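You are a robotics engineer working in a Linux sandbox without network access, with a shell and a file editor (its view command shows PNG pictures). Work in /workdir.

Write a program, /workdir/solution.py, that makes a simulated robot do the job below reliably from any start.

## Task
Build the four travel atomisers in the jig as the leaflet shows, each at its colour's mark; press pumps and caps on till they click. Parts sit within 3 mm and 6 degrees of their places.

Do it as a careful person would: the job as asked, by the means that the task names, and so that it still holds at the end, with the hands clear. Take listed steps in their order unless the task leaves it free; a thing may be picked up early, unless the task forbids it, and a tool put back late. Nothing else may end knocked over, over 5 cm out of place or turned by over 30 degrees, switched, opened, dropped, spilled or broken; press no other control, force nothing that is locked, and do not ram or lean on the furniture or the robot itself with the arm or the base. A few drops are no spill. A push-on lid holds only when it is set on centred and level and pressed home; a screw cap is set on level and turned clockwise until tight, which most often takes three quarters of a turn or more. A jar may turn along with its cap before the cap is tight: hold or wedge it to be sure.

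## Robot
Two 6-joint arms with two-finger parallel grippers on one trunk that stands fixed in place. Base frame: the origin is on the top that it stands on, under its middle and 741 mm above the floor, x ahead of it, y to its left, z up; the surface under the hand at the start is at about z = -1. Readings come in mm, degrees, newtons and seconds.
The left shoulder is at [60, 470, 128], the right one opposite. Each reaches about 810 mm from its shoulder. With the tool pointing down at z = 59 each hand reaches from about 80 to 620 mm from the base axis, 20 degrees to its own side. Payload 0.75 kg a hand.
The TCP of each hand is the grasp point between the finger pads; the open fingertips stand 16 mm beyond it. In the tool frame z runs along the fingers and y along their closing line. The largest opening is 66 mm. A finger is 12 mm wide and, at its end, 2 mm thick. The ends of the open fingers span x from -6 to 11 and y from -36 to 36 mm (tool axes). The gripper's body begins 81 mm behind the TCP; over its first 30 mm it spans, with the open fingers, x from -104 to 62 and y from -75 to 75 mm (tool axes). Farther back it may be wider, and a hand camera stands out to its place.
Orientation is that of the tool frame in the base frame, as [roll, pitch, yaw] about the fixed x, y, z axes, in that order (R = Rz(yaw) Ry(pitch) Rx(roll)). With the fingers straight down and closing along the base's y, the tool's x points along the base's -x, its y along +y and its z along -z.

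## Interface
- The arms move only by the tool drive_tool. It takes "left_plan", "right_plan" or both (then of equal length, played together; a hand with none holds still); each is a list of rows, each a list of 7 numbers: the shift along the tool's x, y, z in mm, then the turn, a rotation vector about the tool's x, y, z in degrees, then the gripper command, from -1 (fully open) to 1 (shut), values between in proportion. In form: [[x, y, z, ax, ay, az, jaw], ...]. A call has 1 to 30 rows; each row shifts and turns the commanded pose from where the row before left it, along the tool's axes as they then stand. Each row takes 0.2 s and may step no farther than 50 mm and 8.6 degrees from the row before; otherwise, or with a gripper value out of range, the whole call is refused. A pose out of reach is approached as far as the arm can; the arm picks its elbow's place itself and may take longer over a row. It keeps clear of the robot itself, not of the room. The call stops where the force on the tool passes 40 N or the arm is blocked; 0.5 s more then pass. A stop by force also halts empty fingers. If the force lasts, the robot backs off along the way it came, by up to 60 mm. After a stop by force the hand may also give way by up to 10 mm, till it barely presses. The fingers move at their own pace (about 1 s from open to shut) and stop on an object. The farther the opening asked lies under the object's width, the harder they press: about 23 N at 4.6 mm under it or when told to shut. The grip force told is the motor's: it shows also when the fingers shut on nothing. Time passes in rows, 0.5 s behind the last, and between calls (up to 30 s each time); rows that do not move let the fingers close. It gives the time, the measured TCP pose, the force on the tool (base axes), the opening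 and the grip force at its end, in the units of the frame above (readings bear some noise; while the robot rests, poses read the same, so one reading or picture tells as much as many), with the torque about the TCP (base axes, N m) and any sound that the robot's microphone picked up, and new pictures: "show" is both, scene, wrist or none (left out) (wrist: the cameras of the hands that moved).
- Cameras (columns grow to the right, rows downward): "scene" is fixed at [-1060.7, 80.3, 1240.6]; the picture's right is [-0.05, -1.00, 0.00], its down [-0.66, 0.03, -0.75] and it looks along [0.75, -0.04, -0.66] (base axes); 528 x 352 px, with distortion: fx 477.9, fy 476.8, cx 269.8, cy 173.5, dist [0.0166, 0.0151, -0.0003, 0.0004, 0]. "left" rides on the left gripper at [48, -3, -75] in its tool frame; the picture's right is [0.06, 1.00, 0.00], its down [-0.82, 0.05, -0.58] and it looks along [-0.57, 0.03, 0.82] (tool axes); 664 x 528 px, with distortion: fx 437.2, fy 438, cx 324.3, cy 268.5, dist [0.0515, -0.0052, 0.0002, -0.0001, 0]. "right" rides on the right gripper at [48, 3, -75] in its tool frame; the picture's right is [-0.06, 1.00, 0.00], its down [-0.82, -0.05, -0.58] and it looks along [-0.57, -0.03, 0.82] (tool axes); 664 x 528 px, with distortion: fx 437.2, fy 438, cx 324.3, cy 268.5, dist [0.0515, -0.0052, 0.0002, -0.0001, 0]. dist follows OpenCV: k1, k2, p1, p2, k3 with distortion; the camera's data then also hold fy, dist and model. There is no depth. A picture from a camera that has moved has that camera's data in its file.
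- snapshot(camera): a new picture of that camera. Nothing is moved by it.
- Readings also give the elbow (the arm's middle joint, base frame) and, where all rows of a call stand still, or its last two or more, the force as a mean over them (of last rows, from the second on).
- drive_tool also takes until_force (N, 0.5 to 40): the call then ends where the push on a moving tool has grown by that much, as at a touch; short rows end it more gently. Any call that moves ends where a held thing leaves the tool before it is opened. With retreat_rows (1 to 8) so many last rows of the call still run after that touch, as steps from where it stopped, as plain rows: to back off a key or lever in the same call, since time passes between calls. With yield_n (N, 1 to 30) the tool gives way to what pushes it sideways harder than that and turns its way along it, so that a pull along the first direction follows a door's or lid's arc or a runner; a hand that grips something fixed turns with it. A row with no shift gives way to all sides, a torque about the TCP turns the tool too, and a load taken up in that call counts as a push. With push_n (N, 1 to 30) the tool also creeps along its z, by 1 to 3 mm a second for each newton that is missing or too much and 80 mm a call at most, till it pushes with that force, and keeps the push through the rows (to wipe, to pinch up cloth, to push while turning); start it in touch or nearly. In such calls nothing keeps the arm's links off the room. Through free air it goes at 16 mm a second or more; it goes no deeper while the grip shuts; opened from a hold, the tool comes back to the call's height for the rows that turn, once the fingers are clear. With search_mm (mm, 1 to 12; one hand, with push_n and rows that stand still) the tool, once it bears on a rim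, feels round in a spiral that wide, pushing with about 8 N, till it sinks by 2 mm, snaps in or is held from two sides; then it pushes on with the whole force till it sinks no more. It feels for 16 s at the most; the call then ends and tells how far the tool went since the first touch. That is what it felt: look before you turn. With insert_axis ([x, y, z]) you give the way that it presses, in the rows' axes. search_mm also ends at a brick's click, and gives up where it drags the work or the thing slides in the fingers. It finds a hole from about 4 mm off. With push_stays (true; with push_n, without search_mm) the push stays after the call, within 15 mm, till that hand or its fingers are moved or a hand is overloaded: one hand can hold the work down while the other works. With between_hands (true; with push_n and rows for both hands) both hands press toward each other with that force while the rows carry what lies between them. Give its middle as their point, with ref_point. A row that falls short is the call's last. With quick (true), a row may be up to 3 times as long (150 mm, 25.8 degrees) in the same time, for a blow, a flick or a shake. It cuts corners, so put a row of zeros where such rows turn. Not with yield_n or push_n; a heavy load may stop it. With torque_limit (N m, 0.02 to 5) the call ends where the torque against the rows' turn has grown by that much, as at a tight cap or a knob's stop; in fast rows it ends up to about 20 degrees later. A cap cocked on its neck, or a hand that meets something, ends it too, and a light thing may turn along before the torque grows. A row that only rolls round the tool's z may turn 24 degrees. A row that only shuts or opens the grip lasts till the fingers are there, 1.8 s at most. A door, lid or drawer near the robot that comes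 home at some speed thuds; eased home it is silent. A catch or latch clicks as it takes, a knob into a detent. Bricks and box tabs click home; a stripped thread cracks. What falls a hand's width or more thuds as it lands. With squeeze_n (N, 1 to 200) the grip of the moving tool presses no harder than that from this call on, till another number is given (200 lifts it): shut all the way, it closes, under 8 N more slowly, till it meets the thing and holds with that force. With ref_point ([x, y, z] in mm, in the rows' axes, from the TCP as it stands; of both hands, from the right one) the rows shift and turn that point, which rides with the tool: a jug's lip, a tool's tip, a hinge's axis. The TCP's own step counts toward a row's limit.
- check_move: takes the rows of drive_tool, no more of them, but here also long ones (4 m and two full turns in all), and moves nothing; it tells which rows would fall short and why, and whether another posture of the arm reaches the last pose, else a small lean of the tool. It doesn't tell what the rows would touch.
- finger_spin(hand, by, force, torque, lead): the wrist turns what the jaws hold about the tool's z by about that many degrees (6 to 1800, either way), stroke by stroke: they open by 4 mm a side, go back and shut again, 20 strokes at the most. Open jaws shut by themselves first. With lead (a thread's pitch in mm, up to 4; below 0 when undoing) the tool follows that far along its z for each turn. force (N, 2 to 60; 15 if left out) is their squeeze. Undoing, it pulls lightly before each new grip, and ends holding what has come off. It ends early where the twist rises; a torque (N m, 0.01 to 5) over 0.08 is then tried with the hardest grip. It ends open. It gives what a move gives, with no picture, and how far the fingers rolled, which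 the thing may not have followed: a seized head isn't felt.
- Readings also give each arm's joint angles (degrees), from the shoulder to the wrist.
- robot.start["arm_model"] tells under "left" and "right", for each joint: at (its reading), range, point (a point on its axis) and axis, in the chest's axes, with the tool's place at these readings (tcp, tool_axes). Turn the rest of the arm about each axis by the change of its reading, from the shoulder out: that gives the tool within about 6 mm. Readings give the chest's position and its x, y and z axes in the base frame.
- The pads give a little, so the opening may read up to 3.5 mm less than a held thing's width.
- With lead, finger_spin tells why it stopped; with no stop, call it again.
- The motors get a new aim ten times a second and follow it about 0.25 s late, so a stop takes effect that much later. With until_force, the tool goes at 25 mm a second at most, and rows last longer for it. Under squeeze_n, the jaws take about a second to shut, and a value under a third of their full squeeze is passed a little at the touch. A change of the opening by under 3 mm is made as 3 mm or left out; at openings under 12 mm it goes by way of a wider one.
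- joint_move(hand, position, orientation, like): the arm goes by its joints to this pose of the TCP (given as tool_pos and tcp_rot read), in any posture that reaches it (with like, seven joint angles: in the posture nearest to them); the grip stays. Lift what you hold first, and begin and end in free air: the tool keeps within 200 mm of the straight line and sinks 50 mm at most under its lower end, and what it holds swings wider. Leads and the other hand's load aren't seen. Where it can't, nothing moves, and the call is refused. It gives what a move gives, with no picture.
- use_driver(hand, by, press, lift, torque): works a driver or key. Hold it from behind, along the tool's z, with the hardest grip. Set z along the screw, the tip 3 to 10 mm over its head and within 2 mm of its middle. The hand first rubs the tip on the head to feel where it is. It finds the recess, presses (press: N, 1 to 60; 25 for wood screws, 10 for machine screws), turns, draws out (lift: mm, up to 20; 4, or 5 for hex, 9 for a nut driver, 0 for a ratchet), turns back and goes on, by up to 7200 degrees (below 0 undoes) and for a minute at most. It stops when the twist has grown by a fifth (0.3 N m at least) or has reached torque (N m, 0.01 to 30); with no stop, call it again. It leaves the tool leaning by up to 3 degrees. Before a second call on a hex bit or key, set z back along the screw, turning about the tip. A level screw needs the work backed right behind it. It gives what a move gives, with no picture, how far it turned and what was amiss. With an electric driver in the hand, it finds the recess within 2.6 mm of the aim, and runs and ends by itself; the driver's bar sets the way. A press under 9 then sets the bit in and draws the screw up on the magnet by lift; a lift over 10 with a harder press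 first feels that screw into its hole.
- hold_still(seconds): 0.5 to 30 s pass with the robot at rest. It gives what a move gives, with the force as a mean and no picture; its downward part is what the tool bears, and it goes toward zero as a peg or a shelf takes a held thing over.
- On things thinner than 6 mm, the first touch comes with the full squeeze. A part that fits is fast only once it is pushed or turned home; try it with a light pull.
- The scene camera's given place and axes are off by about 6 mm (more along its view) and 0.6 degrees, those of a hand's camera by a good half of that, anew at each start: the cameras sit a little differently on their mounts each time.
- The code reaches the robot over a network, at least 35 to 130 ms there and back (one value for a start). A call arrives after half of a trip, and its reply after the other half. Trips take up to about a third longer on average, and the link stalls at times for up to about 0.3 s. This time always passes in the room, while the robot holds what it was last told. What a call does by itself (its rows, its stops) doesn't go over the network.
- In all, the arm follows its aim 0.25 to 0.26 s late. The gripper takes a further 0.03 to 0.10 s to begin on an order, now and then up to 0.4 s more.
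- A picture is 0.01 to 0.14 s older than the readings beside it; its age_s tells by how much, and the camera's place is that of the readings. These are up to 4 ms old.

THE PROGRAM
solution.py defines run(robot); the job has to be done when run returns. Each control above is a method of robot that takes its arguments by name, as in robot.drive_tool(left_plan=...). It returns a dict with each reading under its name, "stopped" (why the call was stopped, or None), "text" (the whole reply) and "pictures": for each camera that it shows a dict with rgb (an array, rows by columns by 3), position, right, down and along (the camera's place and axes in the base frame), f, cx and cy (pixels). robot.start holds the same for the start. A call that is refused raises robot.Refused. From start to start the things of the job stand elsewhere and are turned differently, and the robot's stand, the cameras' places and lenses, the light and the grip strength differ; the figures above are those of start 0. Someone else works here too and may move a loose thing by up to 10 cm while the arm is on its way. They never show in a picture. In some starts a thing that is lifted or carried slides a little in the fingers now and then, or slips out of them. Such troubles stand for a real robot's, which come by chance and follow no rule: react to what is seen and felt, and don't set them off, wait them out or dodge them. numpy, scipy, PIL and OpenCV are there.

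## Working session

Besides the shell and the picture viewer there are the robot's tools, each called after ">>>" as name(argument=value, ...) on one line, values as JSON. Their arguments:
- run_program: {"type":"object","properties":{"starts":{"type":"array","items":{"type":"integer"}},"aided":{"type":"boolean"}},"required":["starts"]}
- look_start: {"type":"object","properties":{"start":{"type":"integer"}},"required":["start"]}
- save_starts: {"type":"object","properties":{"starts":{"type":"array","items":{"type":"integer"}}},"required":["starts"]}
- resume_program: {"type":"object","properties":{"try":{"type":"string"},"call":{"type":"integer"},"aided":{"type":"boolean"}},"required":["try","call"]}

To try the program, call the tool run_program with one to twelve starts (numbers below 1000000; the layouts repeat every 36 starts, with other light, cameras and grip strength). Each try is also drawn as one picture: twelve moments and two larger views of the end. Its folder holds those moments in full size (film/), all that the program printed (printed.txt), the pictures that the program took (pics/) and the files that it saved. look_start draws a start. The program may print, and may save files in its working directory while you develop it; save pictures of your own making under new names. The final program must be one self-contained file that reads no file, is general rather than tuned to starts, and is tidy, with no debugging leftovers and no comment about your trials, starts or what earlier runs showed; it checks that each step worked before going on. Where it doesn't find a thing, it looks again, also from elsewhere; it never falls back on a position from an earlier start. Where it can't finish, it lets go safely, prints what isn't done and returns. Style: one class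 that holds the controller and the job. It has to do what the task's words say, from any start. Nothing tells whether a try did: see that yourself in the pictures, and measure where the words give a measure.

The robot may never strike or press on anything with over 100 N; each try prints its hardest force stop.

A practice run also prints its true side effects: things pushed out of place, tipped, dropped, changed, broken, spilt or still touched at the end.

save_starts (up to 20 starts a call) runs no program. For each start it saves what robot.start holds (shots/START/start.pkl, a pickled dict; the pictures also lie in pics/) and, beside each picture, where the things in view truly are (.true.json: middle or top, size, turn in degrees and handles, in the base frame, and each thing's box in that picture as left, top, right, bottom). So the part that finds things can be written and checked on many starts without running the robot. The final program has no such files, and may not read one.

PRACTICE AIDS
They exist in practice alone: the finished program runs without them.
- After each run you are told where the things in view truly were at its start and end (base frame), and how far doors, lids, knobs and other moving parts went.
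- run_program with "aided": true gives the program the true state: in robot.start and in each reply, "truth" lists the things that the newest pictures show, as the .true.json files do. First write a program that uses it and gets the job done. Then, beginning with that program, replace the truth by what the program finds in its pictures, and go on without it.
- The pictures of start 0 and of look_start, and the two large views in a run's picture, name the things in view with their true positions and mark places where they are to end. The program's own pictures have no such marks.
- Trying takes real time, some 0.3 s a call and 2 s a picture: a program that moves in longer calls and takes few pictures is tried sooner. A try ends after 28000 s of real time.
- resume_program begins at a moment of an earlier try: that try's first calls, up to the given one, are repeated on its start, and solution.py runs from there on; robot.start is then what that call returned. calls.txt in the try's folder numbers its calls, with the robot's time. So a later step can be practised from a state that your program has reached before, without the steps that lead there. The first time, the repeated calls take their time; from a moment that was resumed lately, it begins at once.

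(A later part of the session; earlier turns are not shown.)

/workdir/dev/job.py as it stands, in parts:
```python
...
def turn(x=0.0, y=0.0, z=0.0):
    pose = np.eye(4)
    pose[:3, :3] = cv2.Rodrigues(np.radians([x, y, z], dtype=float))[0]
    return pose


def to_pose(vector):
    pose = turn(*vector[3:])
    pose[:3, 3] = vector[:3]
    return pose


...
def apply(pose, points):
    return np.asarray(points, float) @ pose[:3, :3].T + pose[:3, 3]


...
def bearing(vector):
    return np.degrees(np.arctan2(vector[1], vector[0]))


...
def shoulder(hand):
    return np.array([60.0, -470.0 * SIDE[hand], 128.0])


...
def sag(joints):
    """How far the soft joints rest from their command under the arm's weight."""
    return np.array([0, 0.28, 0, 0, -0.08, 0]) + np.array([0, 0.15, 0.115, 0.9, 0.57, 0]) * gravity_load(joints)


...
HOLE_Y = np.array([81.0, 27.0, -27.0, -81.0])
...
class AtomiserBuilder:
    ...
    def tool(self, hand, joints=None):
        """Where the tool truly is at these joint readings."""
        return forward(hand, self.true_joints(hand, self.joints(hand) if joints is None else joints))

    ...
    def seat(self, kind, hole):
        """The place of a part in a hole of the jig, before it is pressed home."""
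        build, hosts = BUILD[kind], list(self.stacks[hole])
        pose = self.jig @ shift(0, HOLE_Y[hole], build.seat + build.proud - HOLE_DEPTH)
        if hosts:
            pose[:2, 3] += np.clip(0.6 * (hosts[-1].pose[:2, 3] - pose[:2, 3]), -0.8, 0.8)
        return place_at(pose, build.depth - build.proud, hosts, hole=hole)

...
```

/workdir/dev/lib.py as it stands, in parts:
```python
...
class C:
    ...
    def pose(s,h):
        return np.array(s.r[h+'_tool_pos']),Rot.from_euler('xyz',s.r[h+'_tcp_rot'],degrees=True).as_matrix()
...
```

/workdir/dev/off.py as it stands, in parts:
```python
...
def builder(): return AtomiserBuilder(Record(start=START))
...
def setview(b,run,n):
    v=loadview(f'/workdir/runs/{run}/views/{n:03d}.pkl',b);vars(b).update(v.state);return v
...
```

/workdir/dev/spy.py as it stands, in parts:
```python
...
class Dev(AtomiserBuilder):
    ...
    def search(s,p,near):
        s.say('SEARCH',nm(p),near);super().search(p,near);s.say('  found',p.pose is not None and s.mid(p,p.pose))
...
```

```bash
cd /workdir/dev; cat >> off.py <<'E'
def trace(r):
    f=open(f'/workdir/runs/{r}/trace.pkl','rb');T=[]
    while 1:
        try: T.append(pickle.load(f))
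        except EOFError: return T
E
cat > t15.py <<'E'
from off import *
T=trace('030_start20');last=-99
for n,h,st,q0,c0,q1,c1,dr,k in T:
    if h=='left' and (st[-1]=='look' and n-last>45 and n<900 or 568<n<580): last=n;print(n,st[-3][:8],q1[3:].round(1),'e-sag',(q1-c1-sag(q1)),'dr',dr[3:])
E
python t15.py; cd ../runs; for s in 16 17 18 19 21 22 23 25; do awk -v s=$s '/PLAN/{if(p+f>1)print s,"pecks",p,"fails",f,l;p=0;f=0;l=$0} /PECK/{p++} /INSERT False/{f+=1} END{if(p+f>1)print s,p,f,l}' 030_start$s/log.txt | sed 's/  */ /g; s/cost.*\] 0 \[[^]]*\]//' | cut -c1-120; done
```

```text
8 look_at [ 22.8  99.4  43.9] e-sag [-0.35 -0.98  0.02 -0.17  0.34 -0.09] dr [ 0.  0.  0.]
79 look_at [  26.2   88.   128.4] e-sag [-0.17 -0.65  0.24 -0.03  0.11 -0.19] dr [ 0.  0.  0.]
130 place [-2.6 69.4  2.1] e-sag [-0.03  1.16  0.42  0.01 -0.18  0.03] dr [ 0.1  -0.    0.14]
185 look_in_ [   9.6   79.  -154.8] e-sag [-0.1  -0.65  0.44  0.21 -0.07 -0.24] dr [-0.14 -0.01  0.  ]
233 look_in_ [-1.2 48.   1.3] e-sag [ 0.2  -0.5   0.26 -0.5   0.34  0.67] dr [-0.66  0.06  0.8 ]
286 look_in_ [ -5.4  57.7 -13.3] e-sag [ 0.63  1.35 -0.94 -1.45  0.58  1.02] dr [-0.8   0.33  0.68]
338 look_in_ [ -5.2  69.3 -12.5] e-sag [ 0.49  1.19 -0.38 -0.81  0.53  0.76] dr [-0.8   0.42  0.8 ]
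386 look_in_ [ -1.5  72.3 -13.3] e-sag [ 0.67  1.14 -0.42 -1.39  0.03  0.57] dr [-0.8   0.11  0.8 ]
432 pick [-2.6 52.   1.2] e-sag [ 0.8  -1.25 -0.62 -1.3   0.35  1.37] dr [-0.8   0.17  0.8 ]
478 pick [-2.2 52.5  0.4] e-sag [ 0.63 -1.54 -0.64 -0.99  0.86  0.99] dr [-0.8   0.39  0.8 ]
531 look_in_ [-7.6 56.3  1.1] e-sag [ 0.27  1.23 -0.01 -0.98  0.06  0.36] dr [-0.8   0.31  0.8 ]
569 carry_to [-1.4 39.7 -1.4] e-sag [ 1.14 -1.04 -0.85 -2.84  0.58  2.4 ] dr [-0.54 -0.13  0.8 ]
570 align [-3.2 39.5  0.1] e-sag [ 0.81 -0.67 -0.28 -2.35  0.41  2.27] dr [-0.54 -0.13  0.8 ]
571 align [-4.7 39.5  1.3] e-sag [ 0.73 -0.73 -0.31 -2.16  0.55  2.01] dr [-0.68 -0.04  0.8 ]
572 align [-5.2 39.6  1.8] e-sag [ 0.43 -0.76 -0.26 -1.37  0.59  1.33] dr [-0.8   0.03  0.8 ]
573 align [-6.6 39.6  3. ] e-sag [ 0.72 -0.72 -0.29 -2.18  0.72  1.98] dr [-0.8  0.1  0.8]
574 align [-7.4 39.6  3.9] e-sag [ 0.6  -0.79 -0.22 -1.67  0.69  1.72] dr [-0.8   0.17  0.8 ]
575 align [-8.4 39.3  4.5] e-sag [ 0.57 -0.68 -0.35 -1.79  0.53  1.43] dr [-0.8   0.24  0.8 ]
576 align [-9.6 39.8  5.5] e-sag [ 0.58 -0.75 -0.3  -1.98  0.37  1.8 ] dr [-0.8   0.25  0.8 ]
577 align [-10.7  39.4   6.3] e-sag [ 0.65 -0.77 -0.21 -1.89  0.48  1.6 ] dr [-0.8   0.39  0.8 ]
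578 align [-11.9  39.7   7.4] e-sag [ 0.67 -0.67 -0.33 -1.99  0.29  1.83] dr [-0.8   0.33  0.8 ]
579 align [-13.4  39.8   8.8] e-sag [ 0.76 -0.78 -0.22 -2.3   0.48  2.22] dr [-0.8   0.41  0.8 ]
635 look_in_ [-21.7  33.7  33.4] e-sag [ 0.98  0.36 -0.98 -3.32  1.41  2.71] dr [-0.8   0.78  0.8 ]
683 look_in_ [-13.1  41.    2.1] e-sag [ 0.55  1.07 -0.32 -1.93  0.55  1.26] dr [-0.8   0.48  0.8 ]
747 look_in_ [-15.8  30.2  11.5] e-sag [ 0.65  0.86 -0.1  -1.25  0.34  1.25] dr [-0.8   0.34  0.8 ]
794 look_in_ [-19.9  37.   29.8] e-sag [ 0.43  0.86 -0.68 -2.02  0.37  1.61] dr [-0.8   0.52  0.8 ]
857 look_in_ [-0.6 31.8 -1.8] e-sag [ 0.45 -1.17 -0.55 -2.57  0.23  1.93] dr [-0.8   0.38  0.8 ]
16 pecks 9 fails 3 587/759 PLAN pump right 10  [ 62 -1 117 2 54 0]
17 pecks 8 fails 1 495/671 PLAN pump right 25  [78 30 72 7 49 0]
17 pecks 2 fails 0 976/1263 PLAN teal cap right 18  [78 24 80 1 54 18]
18 pecks 2 fails 0 385/553 PLAN pump right 25  [68 29 74 -2 52 2]
18 pecks 9 fails 1 784/1085 PLAN teal cap left 18  [64 21 87 1 54 0]
19 pecks 1 fails 1 503/703 PLAN pump right 0  [ 63 10 100 -2 67 1]
21 pecks 4 fails 2 418/586 PLAN pump right 10  [65 26 77 0 65 2]
21 pecks 3 fails 0 819/1061 PLAN gold cap left 10  [64 27 77 3 65 2]
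22 pecks 1 fails 1 395/573 PLAN pump right 10  [62 19 88 0 62 -2]
23 pecks 4 fails 1 359/506 PLAN pump right 25  [66 30 75 0 50 -3]
23 pecks 17 fails 3 459/617 PLAN pump right 18  [64 24 83 0 55 -3]
25 pecks 12 fails 4 358/524 PLAN pump right 32  [68 32 73 0 42 0]
25 pecks 1 fails 1 545/734 PLAN pump right 25  [66 25 81 0 47 0]
```

```bash
cd /workdir/runs; cat > ../dev/lg <<'E'
#!/bin/sh
awk -F/ -v a=$2 -v b=$3 '$1>=a && $1<=b' /workdir/runs/$1/log.txt | sed 's/  */ /g; s/\[ /[/g; s/ \]/]/g; s/^\([0-9]*\)\/[0-9]*/\1/' | cut -c1-${4:-130}
E
chmod +x ../dev/lg; ../dev/lg 030_start23 459 520; echo; ../dev/lg 030_start25 358 410; echo; ../dev/lg 030_start16 587 640;  echo; ../dev/lg 030_start22 395 430
```

```text
459 PRESS pump left True 3.3 [59 23 74 2 83 4] T[291, 59, 49]/0
459 DUMP pump0 cpu 45
459 PLAN pump right 18 cost 0.0 0.0 room 13 36 to 1 [285. 7.3] 0 [39 -22 144 0 41 -3] [64 24 83 0 55 -3]
462 see v98 pump True 0.81 [-0.2 -0.3 1.4] [261. -308.1 37.3]/0 T[259, -308, 37]/0
464 see v99 pump True 0.83 [-0.2 -0.2 0.4] [260.8 -308.3 37.7]/0 T[259, -308, 37]/0
471 align n3 1.1 sink n3 0.5 
474 hand v100 0.91 [-0.1 0.2 -0.7 -0.2 0.5] 9.6 [261.6 -308.4 116.]/1 T[260, -309, 116]/0
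476 hand v101 0.77 [-0.2 -0.1 0.2 -0.1 -0.] 9.6 [284. 7. 132.2]/0 T[282, 7, 132]/1
481 align n1 0.7 sink n3 -1.6 [-1.7 -0.2 50.4 -0.1 1.7] F[-6. -12. -2.] T[283, 7, 100]/1
483 hand v102 0.81 [-0. -0.1 -0.2 -0.2 0.1] 9.6 [284.1 7.8 82.8]/0 T[282, 8, 83]/1
490 align n1 0.6 sink n5 5.1 [0.6 0.1 4.6 -0.1 0.3] F[-5. -9. 8.] T[282, 7, 55]/3
490 PECK
493 hand v103 0.83 [-2.3 0.4 0.6 0.3 1.4] 9.6 [284.4 6.9 60.]/1 T[282, 6, 60]/2
502 align n1 0.3 sink n8 3.2 [2.3 0.4 2.7 0. 1.4] F[-3. -7. 10.] T[282, 6, 55]/9
502 PECK
506 hand v104 0.88 [-8.4 0.1 2.9 0.2 6.6] 9.6 [284.9 7.9 62.]/7 T[283, 8, 62]/8
506 INSERT False [-4.4 0.4 12.5 0.2 7.2] F[4. 9. -3.] T[283, 8, 62]/8
509 hand v105 0.81 [-0.9 -0.2 -0.3 -0.1 1.] 9.6 [285.6 7.8 129.]/1 T[284, 8, 129]/1
515 align n1 0.6 sink n4 8.0 [3.9 0.7 60. 0.1 -0.6] F[-4. -11. 8.] T[284, 10, 110]/1
515 PECK
517 hand v106 0.87 [-0.3 -0.1 -0.1 -0.2 0.3] 9.6 [286. 11.2 112.3]/1 T[284, 11, 113]/1

358 see v85 vial True 0.69 [-0.7 1.1 0.4] [283.4 98.7 41.9]/0 T[286, 97, 41]/0
358 DUMP vial0 cpu 46
358 PLAN pump right 32 cost 0.8 0.9 room 12 34 to 0 [283.7 98.2] 0 [53 -9 136 26 25 -42] [68 32 73 0 42 0]
361 see v86 pump True 0.88 [-0.7 -1. 1.] [235.9 -162.9 43.5]/0 T[238, -163, 42]/0
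363 see v87 pump True 0.89 [0.1 0. -0.1] [236. -162.9 43.4]/0 T[238, -163, 42]/0
368 align n1 0.8 sink n3 0.9 
371 hand v88 0.85 [0.5 0.9 -0.2 1.5 -0.4] 9.6 [236.5 -161.8 124.7]/1 T[238, -162, 123]/1
373 hand v89 0.86 [-0.2 0.1 -0.1 0.1 0.2] 9.6 [282.9 98.4 141.1]/0 T[286, 98, 140]/0
380 align n3 0.4 sink n3 -0.6 [1. 1.1 51.4 0.1 1.4] F[-6. -16. -2.] T[287, 100, 107]/2
382 hand v90 0.81 [0. -0. -0. -0. -0.] 9.6 [284.7 99.4 90.5]/0 T[288, 99, 89]/0
390 align n2 0.8 sink n5 5.4 [1. -0.6 4.9 -0.2 0.2] F[-4. -9. 6.] T[288, 98, 60]/1
390 PECK
392 hand v91 0.83 [-0.7 -0.1 0.1 -0.1 0.5] 9.6 [284.5 99.6 68.5]/0 T[288, 99, 67]/0
400 align n1 0.1 sink n7 4.1 [5.1 -0.7 3.6 -0.3 -0.2] F[-1. -4. 10.] T[287, 97, 60]/9
400 PECK
402 hand v92 0.84 [-12.5 -0. 1.4 0. 9.7] 9.6 [284.5 97.3 65.5]/9 T[288, 97, 64]/10
402 INSERT False [-6.7 -1.2 9.4 -0.1 9.1] F[2. 6. -7.] T[288, 97, 64]/10
405 hand v93 0.90 [0.2 -0.1 0.1 -0.1 -0.2] 9.6 [282.5 99.7 135.4]/0 T[286, 99, 135]/0

587 PRESS pump right True 5.2 [66 10 92 3 76 0] T[215, -93, 53]/0
587 DUMP pump2 cpu 46
587 PLAN pump right 10 cost 0.0 0.0 room 14 33 to 3 [221.6 -146.7] 0 [15 -27 144 2 52 0] [62 -1 117 2 54 0]
589 see v104 pump True 0.79 [3.1 -2.4 1.7] [275.8 -410.4 40.4]/0 T[272, -409, 41]/0
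591 see v105 pump True 0.85 [-0.2 -0.1 0.2] [275.6 -410.5 40.6]/0 T[272, -409, 41]/0
598 align n1 0.9 sink n5 0.0 
601 hand v106 0.92 [-0.8 0. -0.9 -0.1 0.9] 9.4 [276. -410.2 117.9]/1 T[272, -409, 119]/1
603 hand v107 0.90 [-0.3 -0.2 -0.3 -0.2 0.5] 9.4 [225.5 -145.2 134.6]/0 T[224, -145, 136]/1
613 align n5 0.5 sink n4 -2.2 [-1.5 -1.7 49.8 0.2 2.5] F[-8. -11. -5.] T[222, -147, 104]/2
615 hand v108 0.84 [0.2 0.3 0.2 0.2 -0.3] 9.4 [222.8 -144.6 86.8]/0 T[221, -144, 88]/1
624 align n2 0.5 sink n6 5.4 [1.1 0.8 4.9 0.2 1.] F[-6. -10. 7.] T[220, -144, 59]/1
624 PECK
628 hand v109 0.86 [0.1 -0.2 0.3 -0.2 -0.2] 9.4 [223.2 -143.5 60.6]/1 T[222, -143, 62]/1
637 align n3 0.5 sink n6 4.9 [-0.4 -0.3 4.5 0.4 1.6] F[-3. -7. 8.] T[220, -147, 59]/4
637 PECK

395 PRESS pump left True 5.2 [65 32 58 2 87 0] T[270, 4, 54]/0
395 DUMP pump0 cpu 52
395 PLAN pump right 10 cost 0.0 0.0 room 14 33 to 1 [275.4 -47.3] 0 [22 -5 124 0 51 -2] [62 19 88 0 62 -2]
398 see v92 pump True 0.81 [-0.9 -1.6 1.1] [360.1 -346.3 43.5]/0 T[359, -349, 42]/0
400 see v93 pump True 0.75 [-0.2 -0.2 0.3] [359.9 -346.5 43.8]/0 T[359, -349, 42]/0
404 align n1 0.4 sink n2 0.3 
407 hand v94 0.82 [-0.2 0.6 -0.4 0.2 0.2] 9.3 [363.2 -346.3 123.1]/0 T[363, -348, 122]/0
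409 hand v95 0.73 [0.1 0.1 -0.2 0.1 0.] 9.3 [278.7 -48. 138.6]/0 T[279, -49, 137]/0
416 align n3 0.7 sink n3 -0.3 [0.8 -0.6 51.7 0. 0.9] F[-3. -8. 0.] T[277, -48, 107]/1
418 hand v96 0.82 [0.2 -0.8 0.6 -0.7 -0.5] 9.3 [275.3 -46.9 89.6]/1 T[276, -48, 88]/0
426 align n1 0.6 sink n6 4.5 [1. -0.3 4. -0. 0.6] F[-6. -12. 5.] T[275, -51, 59]/6
426 PECK
429 hand v97 0.90 [-6.8 0.1 0.8 0.1 5.3] 9.6 [274.3 -48.7 65.9]/5 T[275, -50, 64]/6
429 INSERT False [-5.4 0.5 9.7 0.3 5.4] F[6. 11. -3.] T[275, -50, 64]/6
```

```bash
cd /workdir/dev; cat > t16.py <<'E'
from off import *
import re
b=builder();rows=[]
for run in sorted(glob.glob('/workdir/runs/029_start*/')+glob.glob('/workdir/runs/030_start*/')):
    r=run.split('/')[-2];T=trace(r);L=open(run+'log.txt').read().split('\n');st=0
    for i,l in enumerate(L):
        if 'PLAN' in l:
            m=re.search(r'PLAN  pump (\w+) (\S+) .* to (\d) ',l);st=0
            if m: hand,lean,hole=m[1],int(m[2]),int(m[3]);st=1
        m=re.search(r'^(\d+)/\d+ +hand v(\d+)',l)
        if st==1 and m and 'sink' in L[i-1] and 'sink' in L[i+1]:
            st=0;n0=int(m[1]);n1=int(L[i+1].split('/')[0]);gap=float(re.search(r'sink n\d+ (\S+)',L[i+1])[1])
            v=setview(b,r,int(m[2]));ld=b.load[hand];held=ld.held@to_pose(np.r_[np.array(re.search(r'\[(.*?)\]',l)[1].split(),float),0])
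            mouth=apply(b.seat('pump',hole).pose,[0,0,59]);R=turn(z=bearing(mouth-shoulder(hand)))[:3,:3];pt=apply(held,[0,0,54])
            P=[(apply(b.tool(hand,q),pt)-mouth)@R for n,h,s,q0,c0,q1,c1,dr,k in T if n0<n<=n1 and s[-3]=='sink' for q in(q0,q1)]
            if not P: continue
            P=np.array(P);j=np.argmax(P[:,2]<1) if (P[:,2]<1).any() else -1
            rows.append((r,hand[0],lean,gap,P[0],P[j],P[-1],(b.stacks[hole][-1].pose[:3,3]-apply(b.jig,[0,HOLE_Y[hole],0]))@R))
for ok in(1,0):
  for run in('029','030'):
    X=[x for x in rows if (x[3]<2.8)==ok and x[0][:3]==run];A=np.array([np.r_[x[4],x[5],x[6],x[7][:2]] for x in X]);print('ok' if ok else 'FAIL',run,len(X),A.mean(0).round(1),A.std(0).round(1))
    if not ok:
        for x in X: print('  ',*x[:4],*[a.round(1) for a in x[4:7]],x[7][:2].round(1))
print(sorted(round(float(norm(x[5][:2])),1) for x in rows if x[3]<2.8))
print(sorted(x[3] for x in rows))
E
python t16.py
```

```text
ok 029 37 [ 0.4 -0.1  4.5 -0.1 -0.1 -1.  -0.4 -0.1 -5.6  0.3  0.7] [ 0.4  0.4  1.6  0.6  0.5  1.2  0.8  0.6  0.9  0.6  0.6]
ok 030 32 [ 0.4  0.1  4.7  0.2  0.2 -0.5  0.3  0.2 -4.7  0.6  0.4] [ 0.4  0.3  1.3  0.9  0.8  1.1  1.   0.8  0.4  0.7  0.5]
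FAIL 029 4 [  0.4   0.1  20.6   0.3   0.3   9.1   1.1   0.4   8.1   0.3   0.3] [  0.3   0.3  15.3   0.9   0.6  16.2   0.7   0.3  16.8   1.    0.9]
   029_start0 r 30 42.7 [ 0.8 -0.1 37.3] [  1.7   0.   37.2] [  1.7   0.   37.2] [ 1.4  0.1]
   029_start1 r 10 4.3 [ 0.1 -0.2  5. ] [ 0.2 -0.  -0.2] [ 0.7  0.1 -1.2] [ 0.8  0.2]
   029_start6 r 20 3.2 [  0.5   0.1  34.5] [-0.6 -0.   0.5] [ 0.1  0.7 -2.2] [ 0.6  1.7]
   029_start7 l 30 4.2 [ 0.2  0.6  5.7] [-0.1  1.4 -1.1] [ 1.8  0.6 -1.4] [-1.4 -0.8]
FAIL 030 18 [ 8.4 -4.1  5.   8.5 -4.1  0.1  9.4 -4.2 -0.2  0.4  0.5] [ 32.9  17.2   1.5  32.7  17.2   0.6  33.1  17.    0.6   0.6   0.5]
   030_start14 r 25 4.7 [ 0.1 -0.1  7.6] [ 0.4  0.8 -0.5] [ 1.1 -0.2 -0.8] [ 1.1  0.7]
   030_start14 r 18 5.1 [ 0.9 -0.1  6. ] [-0.  -0.9 -0.6] [ 1.3 -1.1 -0.4] [ 0.2  0.8]
   030_start16 r 10 5.4 [ 0.4  0.3  6.1] [ 0.7  1.6  0.6] [ 2.   0.6 -0.1] [-0.2  0.1]
   030_start17 r 25 5.8 [-0.1  0.5  3.5] [ 0.9  0.8  0.2] [ 1.9  0.9  0.3] [ 1.1 -0.7]
   030_start18 r 25 5.5 [ 0.7  0.   3.5] [ 0.7  0.3  0. ] [ 1.1  0.2  0. ] [ 1.   0.6]
   030_start18 r 18 4.4 [ 0.3  0.6  4.3] [-0.   0.4 -1.1] [ 0.2  0.3 -1.1] [-0.2  1. ]
   030_start19 r 10 6.0 [ 0.3  0.1  3.4] [-0.   0.2  0.7] [ 0.1  0.2  0.5] [ 0.7  0.8]
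   030_start19 r 0 6.7 [ 0.3  0.7  4.2] [ 1.7 -0.1  1.3] [ 1.7 -0.1  1.3] [ 0.3  0.5]
   030_start20 l 32 4.7 [144.2 -75.1   6.1] [143.5 -75.1  -0.7] [145.9 -74.4  -0.8] [-1.1  0. ]
   030_start20 r 45 5.1 [ 0.2  0.5  4.2] [ 0.7  0.8 -0.3] [ 1.2 -0.2 -0.4] [ 0.8  0.8]
   030_start21 r 10 5.0 [ 0.8 -0.2  8.3] [ 1.8 -0.2 -0.1] [ 3.6  0.1 -0.5] [ 0.8  0.4]
   030_start21 r 10 6.4 [ 1.4  0.1  5.1] [ 0.8 -0.2  0.9] [ 0.8 -0.2  0.9] [-0.1  0.6]
   030_start22 r 10 4.5 [ 0.5 -0.7  5.4] [ 1.  -0.4 -0.5] [ 1.5 -0.3 -1. ] [ 0.7  0.6]
   030_start22 r 10 5.2 [ 0.8  0.   3.4] [ 0.8 -0.1  0.7] [ 0.7 -0.2 -0.2] [ 0.   0.8]
   030_start23 r 25 5.9 [ 0.  -0.3  2.4] [-0.2 -0.6  0.3] [ 0.5 -0.1  0.4] [ 0.5  0. ]
   030_start23 r 18 5.1 [ 0.   0.5  3.9] [ 0.6  0.1  0.1] [ 0.9  0.2 -0.5] [ 1.1  0. ]
   030_start25 r 32 5.4 [-0.2 -0.4  6. ] [ 0.1 -0.2 -0. ] [ 1.1 -0.3 -0.1] [ 0.8  1. ]
   030_start25 r 25 4.6 [-0.1  0.3  5.8] [ 0.4 -0.2  0.4] [ 3.7 -0.  -0.9] [ 0.1  1.4]
[0.1, 0.1, 0.1, 0.1, 0.2, 0.2, 0.2, 0.3, 0.3, 0.3, 0.3, 0.3, 0.3, 0.4, 0.4, 0.4, 0.4, 0.4, 0.5, 0.5, 0.5, 0.5, 0.5, 0.5, 0.5, 0.5, 0.5, 0.5, 0.6, 0.6, 0.6, 0.6, 0.6, 0.6, 0.7, 0.7, 0.7, 0.7, 0.7, 0.7, 0.8, 0.8, 0.8, 0.9, 0.9, 0.9, 0.9, 0.9, 1.0, 1.0, 1.0, 1.0, 1.1, 1.1, 1.1, 1.1, 1.1, 1.1, 1.2, 1.2, 1.2, 1.2, 1.4, 1.4, 1.4, 1.8, 1.9, 2.6, 4.1]
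[-2.7, -2.2, -1.2, -1.1, -0.9, -0.9, -0.8, -0.8, -0.7, -0.6, -0.4, -0.3, -0.3, -0.2, -0.2, -0.1, -0.0, 0.1, 0.1, 0.1, 0.2, 0.2, 0.2, 0.2, 0.2, 0.2, 0.3, 0.3, 0.4, 0.4, 0.4, 0.4, 0.4, 0.5, 0.5, 0.6, 0.6, 0.6, 0.6, 0.6, 0.6, 0.6, 0.7, 0.7, 0.7, 0.7, 0.7, 0.8, 0.8, 0.8, 0.8, 0.8, 0.9, 0.9, 0.9, 0.9, 0.9, 1.0, 1.0, 1.1, 1.1, 1.1, 1.1, 1.2, 1.3, 1.4, 1.4, 1.5, 1.8, 3.2, 4.2, 4.3, 4.4, 4.5, 4.6, 4.7, 4.7, 5.0, 5.1, 5.1, 5.1, 5.2, 5.4, 5.4, 5.5, 5.8, 5.9, 6.0, 6.4, 6.7, 42.7]
```

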